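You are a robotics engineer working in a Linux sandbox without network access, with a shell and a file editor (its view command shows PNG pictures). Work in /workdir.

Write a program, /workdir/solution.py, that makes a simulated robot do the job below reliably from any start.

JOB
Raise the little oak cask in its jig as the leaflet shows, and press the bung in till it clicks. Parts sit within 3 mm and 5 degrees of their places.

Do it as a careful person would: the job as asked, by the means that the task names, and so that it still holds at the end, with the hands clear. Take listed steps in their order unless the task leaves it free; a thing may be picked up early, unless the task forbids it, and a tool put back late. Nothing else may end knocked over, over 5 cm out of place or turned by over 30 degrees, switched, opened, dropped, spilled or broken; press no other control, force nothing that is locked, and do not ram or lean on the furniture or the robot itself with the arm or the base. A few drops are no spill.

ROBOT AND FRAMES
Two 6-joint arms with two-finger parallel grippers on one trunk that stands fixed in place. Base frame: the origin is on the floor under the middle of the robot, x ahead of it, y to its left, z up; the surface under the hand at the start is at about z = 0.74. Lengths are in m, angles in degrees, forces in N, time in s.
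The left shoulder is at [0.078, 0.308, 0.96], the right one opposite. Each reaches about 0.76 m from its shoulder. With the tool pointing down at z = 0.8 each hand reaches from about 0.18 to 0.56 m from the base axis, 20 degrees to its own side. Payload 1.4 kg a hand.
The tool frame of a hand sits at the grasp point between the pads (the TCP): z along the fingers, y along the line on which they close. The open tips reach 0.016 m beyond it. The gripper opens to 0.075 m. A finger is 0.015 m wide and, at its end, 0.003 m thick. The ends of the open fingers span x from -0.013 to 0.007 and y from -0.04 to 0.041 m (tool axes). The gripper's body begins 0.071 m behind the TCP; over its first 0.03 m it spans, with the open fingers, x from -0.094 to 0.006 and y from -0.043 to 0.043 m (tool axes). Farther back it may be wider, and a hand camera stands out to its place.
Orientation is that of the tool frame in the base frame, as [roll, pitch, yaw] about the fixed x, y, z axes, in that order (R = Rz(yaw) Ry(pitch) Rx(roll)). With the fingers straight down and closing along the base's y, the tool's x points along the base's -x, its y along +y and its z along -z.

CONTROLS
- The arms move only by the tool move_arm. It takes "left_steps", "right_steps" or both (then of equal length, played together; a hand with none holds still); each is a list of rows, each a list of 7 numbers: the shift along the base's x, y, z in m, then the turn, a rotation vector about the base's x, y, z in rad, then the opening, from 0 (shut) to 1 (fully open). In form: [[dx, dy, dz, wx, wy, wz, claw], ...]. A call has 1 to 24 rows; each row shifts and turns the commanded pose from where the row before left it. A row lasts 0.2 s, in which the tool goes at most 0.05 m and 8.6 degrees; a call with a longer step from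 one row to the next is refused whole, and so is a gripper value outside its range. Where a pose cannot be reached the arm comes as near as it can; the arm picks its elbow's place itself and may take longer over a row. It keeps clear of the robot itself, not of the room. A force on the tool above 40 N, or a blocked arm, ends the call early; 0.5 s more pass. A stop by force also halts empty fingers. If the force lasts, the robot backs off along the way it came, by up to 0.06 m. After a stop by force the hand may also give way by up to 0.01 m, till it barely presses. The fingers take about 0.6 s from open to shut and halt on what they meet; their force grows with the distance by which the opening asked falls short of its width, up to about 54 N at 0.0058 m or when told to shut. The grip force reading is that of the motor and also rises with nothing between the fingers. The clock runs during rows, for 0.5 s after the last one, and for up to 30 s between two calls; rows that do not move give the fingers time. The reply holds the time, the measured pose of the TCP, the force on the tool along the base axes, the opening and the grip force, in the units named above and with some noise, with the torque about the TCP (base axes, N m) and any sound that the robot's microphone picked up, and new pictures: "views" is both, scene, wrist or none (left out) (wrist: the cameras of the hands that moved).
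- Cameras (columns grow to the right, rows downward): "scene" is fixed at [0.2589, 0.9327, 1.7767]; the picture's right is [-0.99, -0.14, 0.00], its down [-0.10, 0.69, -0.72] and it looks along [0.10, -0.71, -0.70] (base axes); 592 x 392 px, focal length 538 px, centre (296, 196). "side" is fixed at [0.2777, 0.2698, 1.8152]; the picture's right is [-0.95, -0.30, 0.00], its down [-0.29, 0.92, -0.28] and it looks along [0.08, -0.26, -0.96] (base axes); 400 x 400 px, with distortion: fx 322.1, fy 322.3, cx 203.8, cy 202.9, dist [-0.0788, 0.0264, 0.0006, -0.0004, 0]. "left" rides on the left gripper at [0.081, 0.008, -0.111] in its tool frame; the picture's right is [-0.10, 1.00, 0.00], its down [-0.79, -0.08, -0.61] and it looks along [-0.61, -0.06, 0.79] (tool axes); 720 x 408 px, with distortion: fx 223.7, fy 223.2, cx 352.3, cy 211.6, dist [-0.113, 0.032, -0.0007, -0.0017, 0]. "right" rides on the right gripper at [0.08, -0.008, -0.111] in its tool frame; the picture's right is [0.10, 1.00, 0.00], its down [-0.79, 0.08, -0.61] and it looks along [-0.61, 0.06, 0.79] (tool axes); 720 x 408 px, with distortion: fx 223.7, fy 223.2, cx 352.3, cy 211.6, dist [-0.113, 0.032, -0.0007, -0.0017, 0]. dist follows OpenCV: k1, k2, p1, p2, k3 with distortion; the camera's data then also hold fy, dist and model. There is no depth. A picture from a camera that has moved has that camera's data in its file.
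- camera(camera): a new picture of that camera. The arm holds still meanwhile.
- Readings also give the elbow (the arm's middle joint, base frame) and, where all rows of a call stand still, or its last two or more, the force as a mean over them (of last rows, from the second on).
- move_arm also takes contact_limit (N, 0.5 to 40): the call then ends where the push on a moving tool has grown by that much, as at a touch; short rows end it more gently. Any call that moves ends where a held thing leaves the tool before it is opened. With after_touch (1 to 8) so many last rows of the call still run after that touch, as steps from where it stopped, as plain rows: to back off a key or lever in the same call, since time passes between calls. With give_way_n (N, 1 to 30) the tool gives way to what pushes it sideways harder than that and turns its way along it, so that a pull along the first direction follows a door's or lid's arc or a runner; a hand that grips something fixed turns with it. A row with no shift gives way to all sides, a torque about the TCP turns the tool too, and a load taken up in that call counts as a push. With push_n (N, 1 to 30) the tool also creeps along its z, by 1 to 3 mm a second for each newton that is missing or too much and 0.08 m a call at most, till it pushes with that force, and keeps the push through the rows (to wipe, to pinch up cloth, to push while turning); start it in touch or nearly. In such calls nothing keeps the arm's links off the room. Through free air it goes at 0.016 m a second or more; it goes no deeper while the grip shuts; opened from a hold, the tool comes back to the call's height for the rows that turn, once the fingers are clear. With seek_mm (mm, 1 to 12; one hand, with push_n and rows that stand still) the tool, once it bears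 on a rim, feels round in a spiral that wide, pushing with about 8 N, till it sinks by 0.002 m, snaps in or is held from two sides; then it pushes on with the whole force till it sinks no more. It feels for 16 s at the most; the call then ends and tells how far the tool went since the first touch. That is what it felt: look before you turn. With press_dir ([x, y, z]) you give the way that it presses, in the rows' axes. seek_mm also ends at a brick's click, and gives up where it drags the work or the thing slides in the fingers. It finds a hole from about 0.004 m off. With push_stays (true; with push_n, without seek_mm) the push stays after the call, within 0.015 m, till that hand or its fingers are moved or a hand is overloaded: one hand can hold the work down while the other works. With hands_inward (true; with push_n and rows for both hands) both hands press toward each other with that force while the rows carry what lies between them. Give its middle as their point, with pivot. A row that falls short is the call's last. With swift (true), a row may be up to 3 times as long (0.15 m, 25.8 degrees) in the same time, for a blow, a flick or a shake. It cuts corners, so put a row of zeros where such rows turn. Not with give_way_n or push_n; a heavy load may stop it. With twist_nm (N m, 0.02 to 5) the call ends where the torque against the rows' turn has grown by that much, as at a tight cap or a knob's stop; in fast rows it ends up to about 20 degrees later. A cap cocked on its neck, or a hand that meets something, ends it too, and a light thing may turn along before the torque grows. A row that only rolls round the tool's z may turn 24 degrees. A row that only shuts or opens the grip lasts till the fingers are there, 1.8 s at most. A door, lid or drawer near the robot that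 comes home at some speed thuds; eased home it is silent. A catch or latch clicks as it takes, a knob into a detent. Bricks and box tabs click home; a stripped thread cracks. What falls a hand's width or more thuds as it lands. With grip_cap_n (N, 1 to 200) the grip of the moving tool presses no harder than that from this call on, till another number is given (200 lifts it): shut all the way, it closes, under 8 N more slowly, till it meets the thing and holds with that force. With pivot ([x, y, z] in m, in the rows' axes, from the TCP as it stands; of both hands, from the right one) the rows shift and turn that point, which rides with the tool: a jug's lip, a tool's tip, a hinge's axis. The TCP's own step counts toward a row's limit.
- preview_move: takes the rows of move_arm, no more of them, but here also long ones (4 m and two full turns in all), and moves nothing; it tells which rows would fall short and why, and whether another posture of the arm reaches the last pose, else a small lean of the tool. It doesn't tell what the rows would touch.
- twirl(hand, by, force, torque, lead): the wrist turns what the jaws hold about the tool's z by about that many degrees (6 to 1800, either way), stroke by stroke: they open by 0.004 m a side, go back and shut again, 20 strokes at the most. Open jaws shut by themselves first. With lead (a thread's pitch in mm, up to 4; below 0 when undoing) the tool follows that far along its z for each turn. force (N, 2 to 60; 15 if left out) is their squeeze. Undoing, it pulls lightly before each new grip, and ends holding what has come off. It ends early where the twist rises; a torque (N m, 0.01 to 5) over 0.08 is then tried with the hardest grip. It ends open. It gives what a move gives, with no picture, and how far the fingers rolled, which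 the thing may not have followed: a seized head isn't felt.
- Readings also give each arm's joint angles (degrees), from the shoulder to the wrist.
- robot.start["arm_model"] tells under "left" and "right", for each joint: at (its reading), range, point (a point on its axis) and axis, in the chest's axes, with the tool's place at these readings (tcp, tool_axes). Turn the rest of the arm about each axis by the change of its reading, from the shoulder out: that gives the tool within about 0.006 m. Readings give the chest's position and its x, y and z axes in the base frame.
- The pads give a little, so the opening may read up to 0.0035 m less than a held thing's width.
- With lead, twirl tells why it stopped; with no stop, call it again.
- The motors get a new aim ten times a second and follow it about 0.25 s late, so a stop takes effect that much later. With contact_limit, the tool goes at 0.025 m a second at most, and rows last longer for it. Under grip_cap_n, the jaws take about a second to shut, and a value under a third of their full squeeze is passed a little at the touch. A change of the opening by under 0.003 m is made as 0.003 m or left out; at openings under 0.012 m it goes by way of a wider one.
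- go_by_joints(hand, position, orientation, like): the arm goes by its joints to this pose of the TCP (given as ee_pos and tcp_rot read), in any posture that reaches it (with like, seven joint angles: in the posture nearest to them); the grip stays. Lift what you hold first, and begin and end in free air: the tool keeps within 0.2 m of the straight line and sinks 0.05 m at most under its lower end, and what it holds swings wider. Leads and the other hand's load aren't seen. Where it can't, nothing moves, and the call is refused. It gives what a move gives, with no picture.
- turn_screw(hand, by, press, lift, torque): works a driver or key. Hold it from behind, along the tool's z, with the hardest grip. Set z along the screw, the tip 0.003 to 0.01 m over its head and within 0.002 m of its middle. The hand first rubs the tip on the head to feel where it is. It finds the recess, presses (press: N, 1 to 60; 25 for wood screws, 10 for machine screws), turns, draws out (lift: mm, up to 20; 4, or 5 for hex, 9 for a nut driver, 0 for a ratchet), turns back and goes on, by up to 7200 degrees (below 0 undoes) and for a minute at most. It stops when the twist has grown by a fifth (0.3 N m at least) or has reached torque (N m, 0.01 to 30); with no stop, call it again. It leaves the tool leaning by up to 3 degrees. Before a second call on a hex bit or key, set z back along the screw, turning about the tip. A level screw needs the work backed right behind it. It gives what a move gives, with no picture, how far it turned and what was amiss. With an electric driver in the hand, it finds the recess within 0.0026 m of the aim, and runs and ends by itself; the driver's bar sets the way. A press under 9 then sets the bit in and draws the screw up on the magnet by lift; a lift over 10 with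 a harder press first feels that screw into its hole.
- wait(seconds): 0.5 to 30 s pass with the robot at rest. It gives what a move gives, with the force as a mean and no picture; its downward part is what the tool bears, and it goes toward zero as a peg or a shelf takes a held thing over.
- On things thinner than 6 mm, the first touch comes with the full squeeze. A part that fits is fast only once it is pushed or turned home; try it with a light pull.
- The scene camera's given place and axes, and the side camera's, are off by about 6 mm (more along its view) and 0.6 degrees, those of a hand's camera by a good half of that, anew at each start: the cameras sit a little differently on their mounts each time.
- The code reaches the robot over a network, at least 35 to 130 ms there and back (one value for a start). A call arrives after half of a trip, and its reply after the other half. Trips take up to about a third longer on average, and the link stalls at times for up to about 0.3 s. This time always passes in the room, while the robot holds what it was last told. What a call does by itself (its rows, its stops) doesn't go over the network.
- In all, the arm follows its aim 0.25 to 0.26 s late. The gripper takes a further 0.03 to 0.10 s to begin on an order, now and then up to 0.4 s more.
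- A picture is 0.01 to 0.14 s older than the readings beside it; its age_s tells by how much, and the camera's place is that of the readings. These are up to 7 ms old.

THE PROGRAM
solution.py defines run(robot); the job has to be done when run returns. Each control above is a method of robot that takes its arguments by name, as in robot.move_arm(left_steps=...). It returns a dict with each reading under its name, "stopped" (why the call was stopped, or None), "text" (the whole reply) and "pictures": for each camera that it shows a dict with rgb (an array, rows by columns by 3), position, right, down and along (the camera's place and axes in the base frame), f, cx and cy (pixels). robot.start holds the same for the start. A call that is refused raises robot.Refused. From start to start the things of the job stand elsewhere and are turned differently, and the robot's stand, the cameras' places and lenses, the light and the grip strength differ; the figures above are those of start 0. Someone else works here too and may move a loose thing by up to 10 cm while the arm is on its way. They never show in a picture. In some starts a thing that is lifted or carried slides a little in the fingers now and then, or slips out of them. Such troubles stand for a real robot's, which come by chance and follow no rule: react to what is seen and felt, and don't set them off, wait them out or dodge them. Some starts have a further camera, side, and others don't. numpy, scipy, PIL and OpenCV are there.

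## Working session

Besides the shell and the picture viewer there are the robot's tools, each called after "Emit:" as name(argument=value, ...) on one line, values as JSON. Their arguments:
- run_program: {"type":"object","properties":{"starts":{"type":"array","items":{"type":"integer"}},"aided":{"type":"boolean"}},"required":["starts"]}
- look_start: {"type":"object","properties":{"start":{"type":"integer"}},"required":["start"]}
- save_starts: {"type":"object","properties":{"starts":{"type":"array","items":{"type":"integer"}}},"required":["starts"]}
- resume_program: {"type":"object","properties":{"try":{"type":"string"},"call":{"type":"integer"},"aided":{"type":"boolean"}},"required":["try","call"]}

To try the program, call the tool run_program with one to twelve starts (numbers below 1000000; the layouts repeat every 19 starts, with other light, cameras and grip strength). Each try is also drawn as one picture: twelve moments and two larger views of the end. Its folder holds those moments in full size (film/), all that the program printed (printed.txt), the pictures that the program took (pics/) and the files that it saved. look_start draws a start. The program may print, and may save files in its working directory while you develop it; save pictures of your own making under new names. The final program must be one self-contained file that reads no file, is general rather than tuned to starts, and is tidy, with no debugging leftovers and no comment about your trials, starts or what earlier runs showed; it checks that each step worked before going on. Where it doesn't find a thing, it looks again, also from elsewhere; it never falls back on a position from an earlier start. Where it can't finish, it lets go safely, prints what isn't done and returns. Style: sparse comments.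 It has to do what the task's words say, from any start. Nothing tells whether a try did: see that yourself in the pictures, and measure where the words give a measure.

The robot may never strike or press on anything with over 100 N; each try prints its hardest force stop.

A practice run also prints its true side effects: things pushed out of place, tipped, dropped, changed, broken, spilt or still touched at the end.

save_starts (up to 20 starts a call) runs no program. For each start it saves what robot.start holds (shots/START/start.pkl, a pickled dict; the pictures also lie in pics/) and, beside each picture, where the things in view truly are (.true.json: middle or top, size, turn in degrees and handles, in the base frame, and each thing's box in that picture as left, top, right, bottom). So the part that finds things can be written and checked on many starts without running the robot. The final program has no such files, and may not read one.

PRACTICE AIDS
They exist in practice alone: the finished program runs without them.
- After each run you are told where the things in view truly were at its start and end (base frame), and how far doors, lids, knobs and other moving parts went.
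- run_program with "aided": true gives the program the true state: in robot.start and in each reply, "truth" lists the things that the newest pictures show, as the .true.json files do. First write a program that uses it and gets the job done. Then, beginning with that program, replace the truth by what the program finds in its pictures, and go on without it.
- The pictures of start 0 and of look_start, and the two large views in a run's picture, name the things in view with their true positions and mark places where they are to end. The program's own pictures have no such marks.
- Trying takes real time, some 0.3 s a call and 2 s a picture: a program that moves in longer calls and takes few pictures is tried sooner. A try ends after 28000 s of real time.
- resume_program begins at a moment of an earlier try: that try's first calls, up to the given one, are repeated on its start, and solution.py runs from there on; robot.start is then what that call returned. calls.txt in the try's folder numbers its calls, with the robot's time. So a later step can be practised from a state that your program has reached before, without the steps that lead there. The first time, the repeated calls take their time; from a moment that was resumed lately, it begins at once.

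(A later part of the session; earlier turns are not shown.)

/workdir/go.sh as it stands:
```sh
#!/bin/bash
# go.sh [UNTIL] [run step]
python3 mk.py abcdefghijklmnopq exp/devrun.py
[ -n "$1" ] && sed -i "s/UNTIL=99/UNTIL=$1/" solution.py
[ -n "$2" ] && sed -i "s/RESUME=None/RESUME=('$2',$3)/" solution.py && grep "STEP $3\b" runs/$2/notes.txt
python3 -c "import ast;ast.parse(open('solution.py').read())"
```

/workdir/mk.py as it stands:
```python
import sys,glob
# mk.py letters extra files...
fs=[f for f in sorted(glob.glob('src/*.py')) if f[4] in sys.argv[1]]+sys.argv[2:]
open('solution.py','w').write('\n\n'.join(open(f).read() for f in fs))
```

```bash
cd /workdir && cat src/l_job.py exp/devrun.py; cat see.py z2.py
```

```text
AROUND = range(0, 360, 10)
ORDER = [20, 60, 340, 300, 260, 100, 220, 140, 180]
# Height of each part's seat above the jig's floor, in mm.
SEATS = {'foot hoop': 0, 'bottom': -4, 'waist hoop': 36, 'chest hoop': 90, 'top hoop': 124, 'head': 132}
FLAT_PLAY, STAVE_PLAY = spread([0.9, 0.9, 0.1], [0.1, 0.1, 1.5]), spread([1, 1, 0.1], [1, 1, 2])


def pinch(radius, height, depth, leeway=2):
    options = box((90, -90), range(10, 51, 5))
    return Hold([grasp((radius * MM, 0, height * MM), side, lean, depth * MM) for side, lean in options],
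                0.1 * ((options[:, 1] - 25) / 20) ** 2, 20, 1.2, 54, leeway)


def across(top, depth, opening, width, force, leans, sides=(90, -90)):
    options = box(sides, leans)
    return Hold([grasp(np.array(top) * MM, side, lean, depth * MM) for side, lean in options],
                0.1 * ((options[:, 1] - 25) / 20) ** 2, opening, width, force)


STAVE = across((-0.6, 0, 140), 13, 28, 8.7, 35, range(20, 55, 3))
PARTS = {
    'foot hoop': ('small hoop', pinch(53, 16, 11)),
    'bottom': ('bottom', across((0, 0, 34), 11, 75, 63, 30, range(10, 51, 5), (0, 180))),
    'waist hoop': ('large hoop', pinch(58, 14, 9.5)),
    'chest hoop': ('large hoop', pinch(58, 14, 6, 1)),
    'top hoop': ('small hoop', pinch(53, 16, 6, 1)),
    'head': ('head', across((0, 0, 29), 11, 60, 39.3, 30, range(15, 46, 5))),
    'bung': ('bung', across((0, 0, 28), 9, 50, 26.4, 15, range(20, 46, 5))),
}


def about(point_mm, R):
    return pose(np.array(point_mm) * MM, R) @ pose(-np.array(point_mm) * MM)


def rack_ways():
    """A stave jams if its top is pulled aside before it has risen; the pads alone may be askew."""
    tilts = {(-1.5, -1, 0): 0, (-1.2, 1, 6): 0.2}
    options = list(product(tilts, (0, 3, 6, 9)))
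    return Ways([[pose((0, 0, h * MM), turn('y', tilt)) @ about((0, 0, 134), turn('y', askew))
                  for h, tilt in zip((0, 22, 55), row)] for row, askew in options],
                [tilts[row] + (askew / 7) ** 2 for row, askew in options])


def in_ring(out, along, up, roll=0, tilt=0):
    """A stave's pose against its slot, in mm and degrees."""
    swing = pose((-RING, 0, 0), turn('z', np.degrees(along * MM / RING)))
    return swing @ pose((RING + out * MM, 0, up * MM), turn('xy', (-roll, tilt)))


def neighbours(azimuth):
    """Whether the slots on either side are filled before this one."""
    return [(azimuth + step) % 360 in ORDER[:ORDER.index(azimuth)] for step in (-40, 40)]


def slot_ways(azimuth):
    """Ways into a slot of the ring, keeping away from the neighbours that stand by then."""
    right, left = neighbours(azimuth)
    away, last = right - left, right and left
    sides = [-1, 0, 1] if not (right or left) else sorted({0, away})
    rolls = sorted({(s * a + 0.4 * away, s * b) for s in sides for a, b in ((0, 0), (0, 7), (2, 10), (4, 14), (6, 16))})
    tilts = [(0.3, 3), (0.3, 7)] if last else [(0, 0), (0, 6), (-1.5, -4)] + [(-3, -9)] * (not away)
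    poses, drawback = [], []
    for (roll, high_roll), (tilt, high_tilt) in product(rolls, tilts):
        roll -= away * 0.36 * min(tilt, 0)
        poses.append([in_ring(0, 0, 5, roll, tilt),
                      in_ring(1 if last else -1, 3 * away, 24, roll + 0.15 * (high_roll - roll), tilt + last),
                      in_ring(4 if last else -2, 9 * away, 62, high_roll, high_tilt)])
        drawback.append((roll / 6) ** 2 + (tilt / 4) ** 2 + (abs(high_roll) + abs(high_tilt)) / 150)
    return Ways(poses, drawback)


class Cooper(Handler):
    def __init__(self, robot):
        super().__init__(robot)
        self.fitted, self.ring = {}, {}

    @property
    def jig(self):
        return self.all('jig')[0]

    def spare(self, kind):
        return [thing for thing in self.all(kind) if not thing.carrier]

    def seat(self, name):
        if name == 'bung':
            return self.fitted['head'].T @ pose((0, 0, 0.014))
        return self.jig.T @ pose((0, 0, SEATS[name] * MM))

    def fetch(self, things, hold, ways_out, seat, ways_in, bias=lambda thing: 0):
        """Chooses a thing, a hand and a grip that suit both the taking and the placing, and takes the thing up."""
        plans = []
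        for hand in self.left, self.right:
            if hand.held:
                return hand
            placing = self.effort(hand, seat, ways_in, hold.grips, hold.opening, self.obstacles())[0] + hold.drawback
            grips = hold.grips[np.isfinite(placing)]
            for thing in things if len(grips) else []:
                taking, ways = self.effort(hand, thing.T, ways_out, grips, hold.opening, self.obstacles(thing))
                cost = taking + placing[np.isfinite(placing)] + bias(thing)
                plans.append((cost.min(), hand, thing, ways_out.poses[ways[cost.argmin()]], grips[cost.argmin()]))
        cost, hand, thing, way, grip = min(plans, key=lambda plan: plan[0], default=[np.inf] * 5)
        if cost == np.inf:
            raise Failed('no way to take a part to its place')
        note('plan', cost, hand.name, thing.kind, thing.T[:2, 3] * 1000, 'lean', np.degrees(np.arccos(-grip[2, 2])), offset(np.eye(4), way[0])[3:])
        self.park(self.other(hand))
        self.take(hand, thing, way, grip, hold)
        return hand

    def bring(self, hand, seat, ways):
        """Carries the held thing to the mouth of the best way into its seat, and returns that way."""
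        thing, hold, way = hand.held, hand.hold, None
        for _ in range(3):
            cost, best = self.effort(hand, seat(), ways, inv(thing.local)[None], hold.opening, self.obstacles())
            if way is not None and cost > 0.7 * self.effort(
                    hand, seat(), Ways([way]), inv(thing.local)[None], hold.opening, self.obstacles())[0] - 0.3:
                break
            way = ways.poses[best[0]]
            note('way', cost, *[offset(np.eye(4), T)[3:] for T in way], hand.solve(seat() @ way @ inv(thing.local))[:, 2])
            self.travel(hand, seat() @ way[-1] @ inv(thing.local))
            self.check(hand)
        return way

    def carry(self, name, lowest, highest):
        """Takes a round part and holds it above its seat. Returns the hand and the turn that the part is to have."""
        (kind, hold), yaws = PARTS[name], (0, 180) if name == 'bottom' else AROUND
        ways = level_ways(yaws, lowest, (lowest + highest) / 2, highest)
        hand = self.fetch(self.spare(kind), hold, level_ways(yaws, 0, 18, 45), self.seat(name), ways,
                          lambda thing: name in ('foot hoop', 'waist hoop') and thing.T[1, 3] < 0)
        return hand, pose(R=self.bring(hand, lambda: self.seat(name), ways)[0, :3, :3])

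    def let_go(self, hand, seat, play, rise, things=()):
        """Lets the held part fall into its seat and looks at it there."""
        thing = hand.held
        self.release(hand, 0, play)
        thing.seat(seat, play, self.jig)
        hand.through(raised(hand.T, rise))
        self.watch(hand, thing, *things)
        note('let go', thing.kind, thing.seen, thing.shown, offset(seat, thing.T))
        return thing

    def lay(self, name, stairs):
        """Lays a hoop or the bottom in the jig."""
        hand, yaw = self.carry(name, 2, stairs[0][0] + 20)
        self.lower(hand, lambda up: self.seat(name) @ raised(yaw, up * MM), stairs)
        thing = self.fitted[name] = self.let_go(hand, self.seat(name) @ yaw, FLAT_PLAY, 0.035 + stairs[0][0] * MM / 2)
        if not self.sits(name):
            raise Failed(f'the {name} does not lie in its place')

    def sits(self, name):
        thing, seat = self.fitted[name], self.seat(name)
        miss = offset(seat, thing.T)
        return thing.seen > 0.45 and norm(miss[:2]) < 3 and abs(miss[2]) < 1.6 and slant(seat, thing.T) < 2

    def slot(self, azimuth):
        return self.jig.T @ pose(polar(RING, azimuth), turn('z', azimuth))

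    def prospects(self, azimuth):
        """For each spare stave, how hard the later slots are to fill with the others."""
        staves, later = self.spare('stave'), ORDER[ORDER.index(azimuth) + 1:]
        cost, points = np.full((len(later), len(staves)), 3.0), crust([self.jig])
        for hand in self.left, self.right:
            taking = np.array([self.effort(hand, t.T, rack_ways(), STAVE.grips, 0.02, points)[0] for t in staves])
            for row, slot in zip(cost, later):
                placing = self.effort(hand, self.slot(slot), slot_ways(slot), STAVE.grips, 0.02, points)[0]
                row[:] = np.minimum(row, (taking + placing).min(1))
        others = (np.delete(cost, k, 1) for k in range(len(staves)))
        return {t: rest[linear_sum_assignment(rest)].sum() for t, rest in zip(staves, others)}

    def stand(self, azimuth):
        def seat():
            return self.slot(azimuth)

        def groove():
            hoop, bottom = (offset(seat(), t.T)[0] + RING / MM for t in floor)
            return seat() @ in_ring(min((hoop + bottom) / 2 + 0.2, hoop + 0.5), -0.2 * wrap(azimuth) / 40, 0)

        floor = [self.fitted[name] for name in ('foot hoop', 'bottom')]
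        near = list(self.fitted.values()) + [t for a, t in self.ring.items() if abs(wrap(a - azimuth)) == 40]
        ways, away = slot_ways(azimuth), -np.diff(np.array(neighbours(azimuth), int))[0]
        prospects = {} if self.left.held or self.right.held else self.prospects(azimuth)
        hand = self.fetch(self.spare('stave'), STAVE, rack_ways(), seat(), ways, prospects.get)
        thing = hand.held
        way = self.bring(hand, seat, ways)
        hand.through(groove() @ way[1] @ inv(thing.local))
        self.lower(hand, lambda up: groove() @ in_ring(0, 0.8 * away * (up > 10), up - 5) @ way[0],
                   [(21, [0.7, 1, 2.5], 3), (13, [1, 1.3, 2.5], 1), (6, [1.2, 1, 3], 1)], near)
        note('floor', offset(seat(), groove())[:2], *[offset(self.jig.T, t.T)[:3] for t in self.fitted.values()])
        if offset(seat(), thing.T)[2] > 13:
            raise Setback('the stave does not go into the groove')
        self.ring[azimuth] = self.let_go(hand, groove(), STAVE_PLAY, 0.022, near)
        if thing.seen < 0.4 or abs(offset(seat(), thing.T)[2]) > 10:
            raise Failed('a stave does not stand in its place')

    def girth(self, height, radius):
        """Points on the outside of the staves at that height, in the jig's frame."""
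        arc = np.array([polar(radius, a) + (0, 0, height) for a in (-13, 13)]) * MM - (RING, 0, 0)
        return np.vstack([apply(inv(self.jig.T) @ self.ring[a].T, arc) for a in sorted(self.ring)]) * (1, 1, 0)

    def crown(self, height=140, radius=51):
        """Level pose on the staves' tops, in the middle of the smallest circle round them at that height, and its radius."""
        middles = box(np.arange(-4, 4.1, 0.1), np.arange(-4, 4.1, 0.1), [0]) * MM
        radii = cdist(middles, self.girth(height, radius)) / MM
        best = np.exp((radii - radius) / 0.7).sum(1).argmin()
        return self.jig.T @ pose(middles[best] + (0, 0, STAVE_HEIGHT)), radii[best].max()

    def leans(self, tag):
        note('leans', tag, norm(self.girth(140, 51), axis=1).reshape(-1, 2).mean(1) / MM - 51, offset(self.jig.T, self.crown()[0])[:2],
             self.crown()[1], self.crown(124, 53.4)[1], np.array([self.ring[a].seen for a in sorted(self.ring)]))

    def hoop(self, name):
        """Slips a hoop over the staves' tops, its far side first, and lets it fall onto its ledge."""
        def goal(stair):
            out, up, tilt = stair
            return self.crown()[0] @ yaw @ pose((out * MM, 0, up * MM)) @ about((55, 0, 0), turn('y', -tilt))

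        staves = list(self.ring.values())
        hand, yaw = self.carry(name, 137 - SEATS[name], 165 - SEATS[name])
        for _ in range(2):
            self.watch(hand, *staves)
        self.leans('before')
        if name == 'chest hoop':
            self.lower(hand, goal, [((0, 5, 0), [1, 1, 2.5], 2), ((0, -5, 0), [1, 1, 1.5], 2)], staves)
            self.leans('around')
            for _ in range(5):
                if self.crown(124, 53.4)[1] < 55.8:
                    break
                points = self.girth(140, 51).reshape(-1, 2, 3).mean(1)
                worst = points[norm(points, axis=1).argmax()]
                aside = self.jig.T @ pose(-worst / norm(worst) * 0.0055 + (0, 0, STAVE_HEIGHT - 0.005)) @ yaw
                self.lower(hand, lambda _: aside, [(0, [1, 1, 1.5], 1)], staves)
                self.leans('pushed')
            self.lower(hand, goal, [((0.8, -6, 0), [0.8, 0.8, 1.5], 2)], staves)
        else:
            self.lower(hand, goal, [((-1.5, 9, 3), [0.8, 0.7, 2], 2), ((-1.5, 2.5, 3), [0.8, 0.6, 1.3], 2),
                                    ((1.5, 2, 3), [0.8, 0.6, 1.3], 2), ((0.8, -4, 1.5), [0.8, 0.8, 1.5], 2),
                                    ((0.3, -7, 0.5), [1, 1, 1.5], 1)], staves)
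        self.leans('last')
        self.fitted[name] = self.let_go(hand, self.seat(name) @ yaw, FLAT_PLAY, 0.03, staves)
        self.bed(hand, name, 58 if name == 'chest hoop' else 53.5, 14 if name == 'chest hoop' else 16)

    def examine(self, hand, name):
        """Looks at a part on the cask from farther off, and finds out how it lies if it is not in its seat."""
        thing, seat = self.fitted[name], self.seat(name)
        self.view(hand, seat[:3, 3] + (0, 0, 0.02), 0.17, 90 * (seat[1, 3] - hand.chain.point[0, 1]), 45)
        picture = self.watch(hand, thing, *self.ring.values())
        if thing.seen < 0.65:
            room = (140 - SEATS[name]) / 2 if name in SEATS else 4
            thing.put(seat @ pose((0, 0, room * MM), thing.local[:3, :3]), spread([1.5, 1.5, 0.7 * room], [4, 4, 0]), self.jig)
            self.update(hand, picture, [thing], rough=True)
        note('examined', name, thing.seen, thing.shown, offset(seat, thing.T)[:3], slant(seat, thing.T))
        self.leans('examined')

    def bed(self, hand, name, radius, height):
        """Presses a part that hangs askew at its highest point, stroking outwards, till it sits."""
        def spot():
            return thing.T[:3, 3] + thing.T[:3, 2] * height * MM + out * radius * MM

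        thing = self.fitted[name]
        for _ in range(4):
            self.examine(hand, name)
            if self.sits(name):
                thing.seat(thing.T, FLAT_PLAY, self.jig)
                return
            out = np.array([0, 0, 1]) - thing.T[:3, 2] * thing.T[2, 2]
            out /= norm(out)
            bearing = np.degrees(np.arctan2(out[1], out[0]))
            hand = self.touch(spot, bearing + np.array([-120, -90, -60, 60, 90, 120]), [thing])
            hand.through(raised(hand.T, -0.01), pose(polar(0.004 * (name != 'head'), bearing)) @ raised(hand.T, -0.018))
            hand.through(raised(hand.T, 0.045))
        raise Failed(f'the {name} does not sit in its place')

    def close(self):
        """Lays the head in the cask's mouth."""
        staves = list(self.ring.values())
        hand, yaw = self.carry('head', 2, 32)
        self.lower(hand, lambda up: self.crown()[0] @ raised(yaw, (up - 8) * MM),
                   [(13, [1, 1, 2.5], 2), (4, [1, 1, 2], 1)], staves + [self.fitted['top hoop']])
        self.fitted['head'] = self.let_go(hand, self.crown()[0] @ raised(yaw, -0.008), FLAT_PLAY, 0.03)
        self.bed(hand, 'head', 16, 29)

    def stop(self):
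        """Sets the bung in its hole."""
        head = self.fitted['head']
        hand, yaw = self.carry('bung', 6, 40)
        self.lower(hand, lambda up: self.seat('bung') @ raised(yaw, up * MM),
                   [(20, [1, 1, 2.5], 2), (10, [1.2, 1.2, 2], 1)], [head])
        self.fitted['bung'] = self.let_go(hand, raised(self.seat('bung'), 0.005) @ yaw, spread([1, 1, 3], [3, 3, 0]), 0.03, [head])

    def drive(self):
        """Presses the bung in till it clicks."""
        bung, head = self.fitted['bung'], self.fitted['head']
        hand = self.touch(lambda: apply(bung.T, (0, 0, 0.0276)), range(-90, 91, 15), [bung, head])
        note('bung', offset(self.seat('bung'), bung.T))
        hand.through(raised(hand.T, -0.006))
        tip = apply(hand.chain.fk(hand.motor), (0, 0, 0.016))
        for force in range(5, 36, 5):
            hand.bear(tip, force - 3, force - 1, force, force)
            note('press', force, hand.reply[hand.name + '_ft_force'], hand.T[:3, 3] * 1000, hand.motor, 'click' in hand.reply['text'])
            if 'click' in hand.reply['text']:
                break
        hand.bear(tip, force / 2, 0)
        hand.through(raised(hand.T, 0.035))
        self.watch(hand, bung, head)
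        self.examine(hand, 'bung')
        self.park(hand)

    def attempt(self, step, *arguments):
        for _ in range(4):
            try:
                return step(*arguments)
            except (Halted, Setback) as trouble:
                note('setback', str(trouble))
                self.recover()
        raise Failed('too many setbacks')

    def steps(self):
        yield self.survey, ()
        fine = 3, [0.6, 0.6, 2.5], 2
        yield self.attempt, (self.lay, 'foot hoop', [(48, [2, 2, 5], 1), (17, [1, 1, 3], 2), fine])
        yield self.attempt, (self.lay, 'bottom', [(14, [1.5, 1.5, 3], 1), fine])
        yield self.attempt, (self.lay, 'waist hoop', [(15, [1, 1, 3], 2), fine])
        for azimuth in ORDER:
            yield self.attempt, (self.stand, azimuth)
        yield self.attempt, (self.hoop, 'chest hoop')
        yield self.attempt, (self.hoop, 'top hoop')
        yield self.attempt, (self.close,)
        yield self.attempt, (self.stop,)
        yield self.attempt, (self.drive,)
import pickle,time,sys,types,traceback,os
np.set_printoptions(precision=1,suppress=True,linewidth=250)
LOG=[];NOTE=[];SHOTS=[];BASE=[0]
RESUME=None;UNTIL=99
def note(*a):
    NOTE.append((BASE[0]+len(LOG),)+a);open('notes.txt','a').write(' '.join([str(BASE[0]+len(LOG))]+['%.4g'%v if isinstance(v,float) else str(v) for v in a])+'\n')
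def logged(robot):
    def wrap_(f):
        def g(**k):
            r=f(**k);LOG.append((k,{a:b for a,b in r.items() if a not in('pictures','text') or a=='text' and('click' in b or 'thud' in b or 'push_n' in k)}));return r
        return g
    robot.move_arm=wrap_(robot.move_arm)
_update=Bench.update
def update(self,hand,picture,things,rough=False):
    _update(self,hand,picture,things,rough)
    SHOTS.append((BASE[0]+len(LOG),hand.name,hand.camera(),hand.tool(),hand.width,[(t.kind,t.T,t.seen,t.shown,t.held) for t in self.things+[t for t in things if t not in self.things]]))
Bench.update=update
_tap=Arm.tap;TAPS=[]
def tap(self,change):
    q,m=self.q,self.motor;_tap(self,change);TAPS.append((BASE[0]+len(LOG),self.name,q,change,self.q-q,self.motor-m))
Arm.tap=tap
_regain=Bench.regain
def regain(self,hand,picture,thing,sigma):
    _regain(self,hand,picture,thing,sigma)
    SHOTS.append((BASE[0]+len(LOG),hand.name,hand.camera(),hand.tool(),hand.width,[(t.kind,t.T,t.seen,t.shown,t.held) for t in self.things]))
Bench.regain=regain
class Un(pickle.Unpickler):
    def find_class(s,m,n): return globals()[n] if n in globals() and m.split('.')[0] not in('numpy','builtins','scipy') else super().find_class(m,n)
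    def persistent_load(s,k): return s.robot if k=='robot' else s.robot.start if k=='reply' else MESH[k]
def save(job,robot,name):
    if not hasattr(sys.modules.get(__name__),'Cooper'): sys.modules[__name__]=types.SimpleNamespace(**globals())
    class P(pickle.Pickler):
        def persistent_id(s,o):
            if o is robot: return 'robot'
            if o is job.left.reply or o is job.right.reply: return 'reply'
            if isinstance(o,Mesh): return next((k for k,m in MESH.items() if m is o),None)
    P(open(name,'wb')).dump((BASE[0]+len(LOG),job))
def run(robot):
    logged(robot);first=0
    if RESUME:
        u=Un(open(f'/workdir/runs/{RESUME[0]}/state{RESUME[1]}.pkl','rb'));u.robot=robot;BASE[0],job=u.load();first=RESUME[1]
    else: job=Cooper(robot)
    try:
        for k,(f,a) in enumerate(job.steps()):
            if first<=k<UNTIL:
                save(job,robot,f'state{k}.pkl');note('STEP',k,a[1:2],round(time.process_time()));f(*a)
            elif k==UNTIL: save(job,robot,f'state{k}.pkl');note('STEP',k)
    except Exception as e:
        save(job,robot,'state99.pkl');note('FAIL',repr(e),[(f.name,f.lineno) for f in traceback.extract_tb(e.__traceback__)][1:]);print(k,repr(e))
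    finally: pickle.dump((SHOTS,LOG,NOTE),open('log.pkl','wb'));pickle.dump(TAPS,open('taps.pkl','wb'))
# see.py run calls [focus kind[:dz] | -] [f] [cols] [nodraw]
from zv import *
class Un(pickle.Unpickler):
    robot=None
    def find_class(s,m,n): return globals()[n] if n in globals() and m.split('.')[0] not in('numpy','builtins','scipy') else super().find_class(m,n)
    def persistent_load(s,k): return None if k in('robot','reply') else MESH[k]
def folder(r): return glob.glob(f'runs/{r}*')[0]
def state(r,k): return Un(open(f'{folder(r)}/state{k}.pkl','rb')).load()[1]
def shots(r):
    S,L,N=pickle.load(open(folder(r)+'/log.pkl','rb'));return {s[0]:s for s in S if len(s[5])>1},L,N
def picture(r,n,h,S):
    fs=sorted(glob.glob(f'{folder(r)}/pics/*_{h}.png'));fs=[f for f in fs if '/000_' not in f];ns=[k for k in S if S[k][1]==h];return pic(fs[len(fs)-len(ns)+ns.index(n)])
def bodies(s):
    th=[]
    for k,T,*_ in s[5]: th.append(Still(MESH[k],T));th[-1].kind=k
    f=Still(hand_mesh(s[4]),s[3]);f.kind='fingers';return th+[f]
if __name__=='__main__':
    a=sys.argv+[None]*5;r=a[1];S,L,N=shots(r);ims=[];cols=int(a[5] or 3)
    for n in eval('['+a[2]+']'):
        n=max(k for k in S if k<=n);s=S[n];p=picture(r,n,s[1],S);th=bodies(s)
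        if a[3] in(None,'-'):
            sc=Scene(Lens(p),s[2],[(t.mesh,t.T) for t in th])
            for i,t in enumerate(th): t.points=sc.outline(i)
            im=overlay(p,th[:-1],1.0)
        else:
            k,_,d=a[3].partition(':');T=s[3] if k=='tool' else next(t[1] for t in s[5] if t[4]) if k=='held' else min((t[1] for t in s[5] if t[0].startswith(k)),key=lambda T:norm((T-s[3])[:3,3]))
            d=eval(d or '0');im=zoomed(p,s[2],th,apply(T,np.array(d if np.ndim(d) else (0,0,d))*MM),float(a[4] or 700),draw=not a[6])
        cv2.putText(im,str(n),(4,16),0,.6,(0,255,0),2);ims.append(im)
    grid(ims,cols)
from see import *
ims=[]
for r,n,at,f in eval(sys.argv[1]):
    S,L,N=shots(r);n=max(k for k in S if k<=n);s=S[n];p=picture(r,n,s[1],S);th=bodies(s);J=next(t.T for t in th if t.kind=='jig')
    for d in (False,True)[:int(sys.argv[2])]: ims.append(zoomed(p,s[2],th,apply(J,np.array(at)*MM),f,size=(760,520),draw=d))
grid(ims,2)
```

```bash
cd /workdir && ./go.sh && wc solution.py
```

```text
 1712 10301 82245 solution.py
```

Emit:
run_program(starts=[1,2,5,7,9,3], aided=true)

```text
start 1: the program ran to its end; ended at 1407 s after 813 calls; force stops 0; side effects: cask bung is still touched; picture: runs/021_start1/film.png
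truly, at the start (base frame, m): small hoop middle [0.401, 0.142, 0.748], turned -89.0 degrees; large hoop middle [0.409, -0.262, 0.747], turned -91.0 degrees; large hoop middle [0.391, 0.283, 0.747], turned -88.0 degrees; small hoop middle [0.412, -0.411, 0.748], turned -88.0 degrees; cask bottom middle [0.419, 0.017, 0.757], turned -98.0 degrees; oak stave middle [0.508, 0.092, 0.818], turned -90.0 degrees; oak stave middle [0.508, 0.148, 0.818], turned -90.0 degrees; oak stave middle [0.508, 0.204, 0.818], turned -90.0 degrees; oak stave middle [0.508, 0.26, 0.818], turned -90.0 degrees; oak stave middle [0.508, 0.316, 0.818], turned -90.0 degrees; oak stave middle [0.508, -0.192, 0.818], turned -90.0 degrees; oak stave middle [0.508, -0.248, 0.818], turned -90.0 degrees; oak stave middle [0.508, -0.304, 0.818], turned -90.0 degrees; oak stave middle [0.508, -0.36, 0.818], turned -90.0 degrees; cask head middle [0.377, -0.11, 0.754], turned -78.0 degrees; bung middle [0.509, -0.461, 0.754], turned -101.0 degrees
truly, at the end (base frame, m): small hoop middle [0.541, -0.05, 0.764], turned -79.0 degrees; large hoop middle [0.541, -0.05, 0.853], turned -72.0 degrees; large hoop middle [0.541, -0.05, 0.799], turned -127.0 degrees; small hoop middle [0.541, -0.05, 0.888], turned -49.0 degrees; cask bottom middle [0.542, -0.05, 0.769], turned -93.0 degrees; oak stave middle [0.49, -0.05, 0.826], turned -91.0 degrees; oak stave middle [0.503, -0.084, 0.826], turned -49.0 degrees; oak stave middle [0.533, -0.1, 0.826], turned -8.0 degrees; oak stave middle [0.566, -0.006, 0.826], turned 150.0 degrees; oak stave middle [0.589, -0.032, 0.826], turned 111.0 degrees; oak stave middle [0.502, -0.017, 0.826], turned -131.0 degrees; oak stave middle [0.532, 0.0, 0.826], turned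 -170.0 degrees; oak stave middle [0.568, -0.094, 0.826], turned 31.0 degrees; oak stave middle [0.589, -0.067, 0.826], turned 71.0 degrees; cask head middle [0.539, -0.051, 0.903], turned -80.0 degrees; bung middle [0.54, -0.048, 0.923], turned -46.0 degrees
17 Failed('too many setbacks')

start 2: the program ran to its end; ended at 1219 s after 721 calls; force stops 0; side effects: none; picture: runs/021_start2/film.png
truly, at the start (base frame, m): small hoop middle [0.39, 0.142, 0.748], turned -85.0 degrees; large hoop middle [0.413, -0.252, 0.747], turned -96.0 degrees; large hoop middle [0.384, 0.313, 0.747], turned -79.0 degrees; small hoop middle [0.378, -0.415, 0.748], turned -97.0 degrees; cask bottom middle [0.378, 0.025, 0.757], turned -89.0 degrees; oak stave middle [0.508, 0.092, 0.818], turned -90.0 degrees; oak stave middle [0.508, 0.148, 0.818], turned -90.0 degrees; oak stave middle [0.508, 0.204, 0.818], turned -90.0 degrees; oak stave middle [0.508, 0.26, 0.818], turned -90.0 degrees; oak stave middle [0.508, 0.316, 0.818], turned -90.0 degrees; oak stave middle [0.508, -0.192, 0.818], turned -90.0 degrees; oak stave middle [0.508, -0.248, 0.818], turned -90.0 degrees; oak stave middle [0.508, -0.304, 0.818], turned -90.0 degrees; oak stave middle [0.508, -0.36, 0.818], turned -90.0 degrees; cask head middle [0.399, -0.112, 0.754], turned -85.0 degrees; bung middle [0.487, -0.412, 0.754], turned -103.0 degrees
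truly, at the end (base frame, m): small hoop middle [0.541, -0.05, 0.764], turned -133.0 degrees; large hoop middle [0.541, -0.05, 0.853], turned -86.0 degrees; large hoop middle [0.541, -0.05, 0.799], turned -137.0 degrees; small hoop middle [0.542, -0.048, 0.888], turned -51.0 degrees; cask bottom middle [0.542, -0.05, 0.769], turned -89.0 degrees; oak stave middle [0.567, -0.006, 0.826], turned 150.0 degrees; oak stave middle [0.491, -0.048, 0.826], turned -91.0 degrees; oak stave middle [0.534, -0.099, 0.826], turned -8.0 degrees; oak stave middle [0.502, -0.081, 0.826], turned -51.0 degrees; oak stave middle [0.589, -0.032, 0.826], turned 110.0 degrees; oak stave middle [0.533, 0.001, 0.826], turned -171.0 degrees; oak stave middle [0.503, -0.016, 0.826], turned -131.0 degrees; oak stave middle [0.589, -0.066, 0.826], turned 70.0 degrees; oak stave middle [0.568, -0.093, 0.826], turned 31.0 degrees; cask head middle [0.399, -0.112, 0.754], turned -85.0 degrees; bung middle [0.487, -0.412, 0.754], turned -103.0 degrees
14 Failed('no way to take a part to its place')

start 5: the program ran to its end; ended at 1129 s after 601 calls; force stops 0; side effects: none; picture: runs/021_start5/film.png
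truly, at the start (base frame, m): small hoop middle [0.415, 0.14, 0.748], turned -97.0 degrees; large hoop middle [0.408, -0.242, 0.747], turned -90.0 degrees; large hoop middle [0.381, 0.295, 0.747], turned -98.0 degrees; small hoop middle [0.376, -0.389, 0.748], turned -92.0 degrees; cask bottom middle [0.393, 0.021, 0.757], turned -87.0 degrees; oak stave middle [0.508, 0.092, 0.818], turned -90.0 degrees; oak stave middle [0.508, 0.148, 0.818], turned -90.0 degrees; oak stave middle [0.508, 0.204, 0.818], turned -90.0 degrees; oak stave middle [0.508, 0.26, 0.818], turned -90.0 degrees; oak stave middle [0.508, 0.316, 0.818], turned -90.0 degrees; oak stave middle [0.508, -0.192, 0.818], turned -90.0 degrees; oak stave middle [0.508, -0.248, 0.818], turned -90.0 degrees; oak stave middle [0.508, -0.304, 0.818], turned -90.0 degrees; oak stave middle [0.508, -0.36, 0.818], turned -90.0 degrees; cask head middle [0.369, -0.108, 0.754], turned -90.0 degrees; bung middle [0.481, -0.413, 0.754], turned -107.0 degrees
truly, at the end (base frame, m): small hoop middle [0.541, -0.05, 0.764], turned -141.0 degrees; large hoop middle [0.407, -0.239, 0.747], turned -91.0 degrees; large hoop middle [0.541, -0.05, 0.799], turned -151.0 degrees; small hoop middle [0.376, -0.389, 0.748], turned -92.0 degrees; cask bottom middle [0.542, -0.05, 0.769], turned -92.0 degrees; oak stave middle [0.567, -0.006, 0.826], turned 150.0 degrees; oak stave middle [0.489, -0.051, 0.826], turned -89.0 degrees; oak stave middle [0.533, -0.1, 0.826], turned -9.0 degrees; oak stave middle [0.503, -0.083, 0.826], turned -48.0 degrees; oak stave middle [0.589, -0.032, 0.826], turned 110.0 degrees; oak stave middle [0.502, -0.016, 0.826], turned -131.0 degrees; oak stave middle [0.533, 0.0, 0.826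], turned -170.0 degrees; oak stave middle [0.567, -0.093, 0.826], turned 30.0 degrees; oak stave middle [0.589, -0.066, 0.826], turned 71.0 degrees; cask head middle [0.369, -0.108, 0.754], turned -90.0 degrees; bung middle [0.481, -0.413, 0.754], turned -107.0 degrees
13 Failed('too many setbacks')

start 7: the program ran to its end; ended at 523 s after 277 calls; force stops 0; side effects: stave is still touched; picture: runs/021_start7/film.png
truly, at the start (base frame, m): small hoop middle [0.416, 0.178, 0.748], turned -89.0 degrees; large hoop middle [0.373, -0.261, 0.747], turned -90.0 degrees; large hoop middle [0.395, 0.323, 0.747], turned -90.0 degrees; small hoop middle [0.385, -0.417, 0.748], turned -70.0 degrees; cask bottom middle [0.437, 0.06, 0.757], turned -94.0 degrees; oak stave middle [0.508, 0.092, 0.818], turned -90.0 degrees; oak stave middle [0.508, 0.148, 0.818], turned -90.0 degrees; oak stave middle [0.508, 0.204, 0.818], turned -90.0 degrees; oak stave middle [0.508, 0.26, 0.818], turned -90.0 degrees; oak stave middle [0.508, 0.316, 0.818], turned -90.0 degrees; oak stave middle [0.508, -0.192, 0.818], turned -90.0 degrees; oak stave middle [0.508, -0.248, 0.818], turned -90.0 degrees; oak stave middle [0.508, -0.304, 0.818], turned -90.0 degrees; oak stave middle [0.508, -0.36, 0.818], turned -90.0 degrees; cask head middle [0.424, -0.12, 0.754], turned -90.0 degrees; bung middle [0.523, -0.454, 0.754], turned -72.0 degrees
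truly, at the end (base frame, m): small hoop middle [0.542, -0.051, 0.764], turned -131.0 degrees; large hoop middle [0.373, -0.261, 0.747], turned -90.0 degrees; large hoop middle [0.542, -0.05, 0.799], turned -145.0 degrees; small hoop middle [0.385, -0.417, 0.748], turned -70.0 degrees; cask bottom middle [0.54, -0.051, 0.771], turned -88.0 degrees; oak stave middle [0.612, 0.025, 0.919], turned 154.0 degrees; oak stave middle [0.508, 0.148, 0.818], turned -90.0 degrees; oak stave middle [0.508, 0.204, 0.818], turned -90.0 degrees; oak stave middle [0.508, 0.26, 0.818], turned -90.0 degrees; oak stave middle [0.59, -0.034, 0.826], turned 109.0 degrees; oak stave middle [0.508, -0.192, 0.818], turned -90.0 degrees; oak stave middle [0.508, -0.248, 0.818], turned -90.0 degrees; oak stave middle [0.508, -0.304, 0.818], turned -90.0 degrees; oak stave middle [0.508, -0.36, 0.818], turned -90.0 degrees; cask head middle [0.424, -0.12, 0.754], turned -90.0 degrees; bung middle [0.523, -0.454, 0.754], turned -72.0 degrees
5 TypeError("unsupported operand type(s) for +: 'float' and 'NoneType'")

start 9: the program ran to its end; ended at 1428 s after 824 calls; force stops 0; side effects: cask bung is still touched; picture: runs/021_start9/film.png
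truly, at the start (base frame, m): small hoop middle [0.423, 0.141, 0.748], turned -84.0 degrees; large hoop middle [0.41, -0.257, 0.747], turned -89.0 degrees; large hoop middle [0.403, 0.316, 0.747], turned -108.0 degrees; small hoop middle [0.378, -0.44, 0.748], turned -85.0 degrees; cask bottom middle [0.373, 0.02, 0.757], turned -89.0 degrees; oak stave middle [0.508, 0.092, 0.818], turned -90.0 degrees; oak stave middle [0.508, 0.148, 0.818], turned -90.0 degrees; oak stave middle [0.508, 0.204, 0.818], turned -90.0 degrees; oak stave middle [0.508, 0.26, 0.818], turned -90.0 degrees; oak stave middle [0.508, 0.316, 0.818], turned -90.0 degrees; oak stave middle [0.508, -0.192, 0.818], turned -90.0 degrees; oak stave middle [0.508, -0.248, 0.818], turned -90.0 degrees; oak stave middle [0.508, -0.304, 0.818], turned -90.0 degrees; oak stave middle [0.508, -0.36, 0.818], turned -90.0 degrees; cask head middle [0.424, -0.121, 0.754], turned -90.0 degrees; bung middle [0.49, -0.464, 0.754], turned -100.0 degrees
truly, at the end (base frame, m): small hoop middle [0.541, -0.05, 0.764], turned -65.0 degrees; large hoop middle [0.542, -0.049, 0.853], turned -81.0 degrees; large hoop middle [0.541, -0.05, 0.799], turned -170.0 degrees; small hoop middle [0.542, -0.049, 0.888], turned -33.0 degrees; cask bottom middle [0.542, -0.05, 0.769], turned -89.0 degrees; oak stave middle [0.568, -0.006, 0.826], turned 149.0 degrees; oak stave middle [0.492, -0.048, 0.826], turned -91.0 degrees; oak stave middle [0.534, -0.1, 0.826], turned -9.0 degrees; oak stave middle [0.504, -0.084, 0.826], turned -49.0 degrees; oak stave middle [0.59, -0.032, 0.826], turned 110.0 degrees; oak stave middle [0.534, 0.0, 0.826], turned -171.0 degrees; oak stave middle [0.503, -0.016, 0.826], turned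 -131.0 degrees; oak stave middle [0.568, -0.093, 0.826], turned 30.0 degrees; oak stave middle [0.59, -0.067, 0.826], turned 70.0 degrees; cask head middle [0.543, -0.048, 0.903], turned -91.0 degrees; bung middle [0.543, -0.048, 0.917], turned -71.0 degrees
17 Failed('too many setbacks')

start 3: the program ran to its end; ended at 436 s after 195 calls; force stops 0; side effects: none; picture: runs/021_start3/film.png
truly, at the start (base frame, m): small hoop middle [0.41, 0.145, 0.748], turned -92.0 degrees; large hoop middle [0.382, -0.25, 0.747], turned -89.0 degrees; large hoop middle [0.421, 0.335, 0.747], turned -93.0 degrees; small hoop middle [0.382, -0.393, 0.748], turned -103.0 degrees; cask bottom middle [0.402, 0.03, 0.757], turned -89.0 degrees; oak stave middle [0.508, 0.092, 0.818], turned -90.0 degrees; oak stave middle [0.508, 0.148, 0.818], turned -90.0 degrees; oak stave middle [0.508, 0.204, 0.818], turned -90.0 degrees; oak stave middle [0.508, 0.26, 0.818], turned -90.0 degrees; oak stave middle [0.508, 0.316, 0.818], turned -90.0 degrees; oak stave middle [0.508, -0.192, 0.818], turned -90.0 degrees; oak stave middle [0.508, -0.248, 0.818], turned -90.0 degrees; oak stave middle [0.508, -0.304, 0.818], turned -90.0 degrees; oak stave middle [0.508, -0.36, 0.818], turned -90.0 degrees; cask head middle [0.401, -0.101, 0.754], turned -94.0 degrees; bung middle [0.591, -0.471, 0.754], turned -57.0 degrees
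truly, at the end (base frame, m): small hoop middle [0.541, -0.049, 0.764], turned -140.0 degrees; large hoop middle [0.382, -0.25, 0.747], turned -89.0 degrees; large hoop middle [0.541, -0.051, 0.799], turned -152.0 degrees; small hoop middle [0.382, -0.393, 0.748], turned -103.0 degrees; cask bottom middle [0.54, -0.05, 0.769], turned -90.0 degrees; oak stave middle [0.508, 0.092, 0.818], turned -90.0 degrees; oak stave middle [0.508, 0.148, 0.818], turned -90.0 degrees; oak stave middle [0.508, 0.204, 0.818], turned -90.0 degrees; oak stave middle [0.508, 0.26, 0.818], turned -90.0 degrees; oak stave middle [0.375, 0.197, 0.75], turned -138.0 degrees; oak stave middle [0.508, -0.192, 0.818], turned -90.0 degrees; oak stave middle [0.508, -0.248, 0.818], turned -90.0 degrees; oak stave middle [0.508, -0.304, 0.818], turned -90.0 degrees; oak stave middle [0.508, -0.36, 0.818], turned -90.0 degrees; cask head middle [0.401, -0.101, 0.754], turned -94.0 degrees; bung middle [0.591, -0.471, 0.754], turned -57.0 degrees
4 Halted('a pose was out of reach')
```

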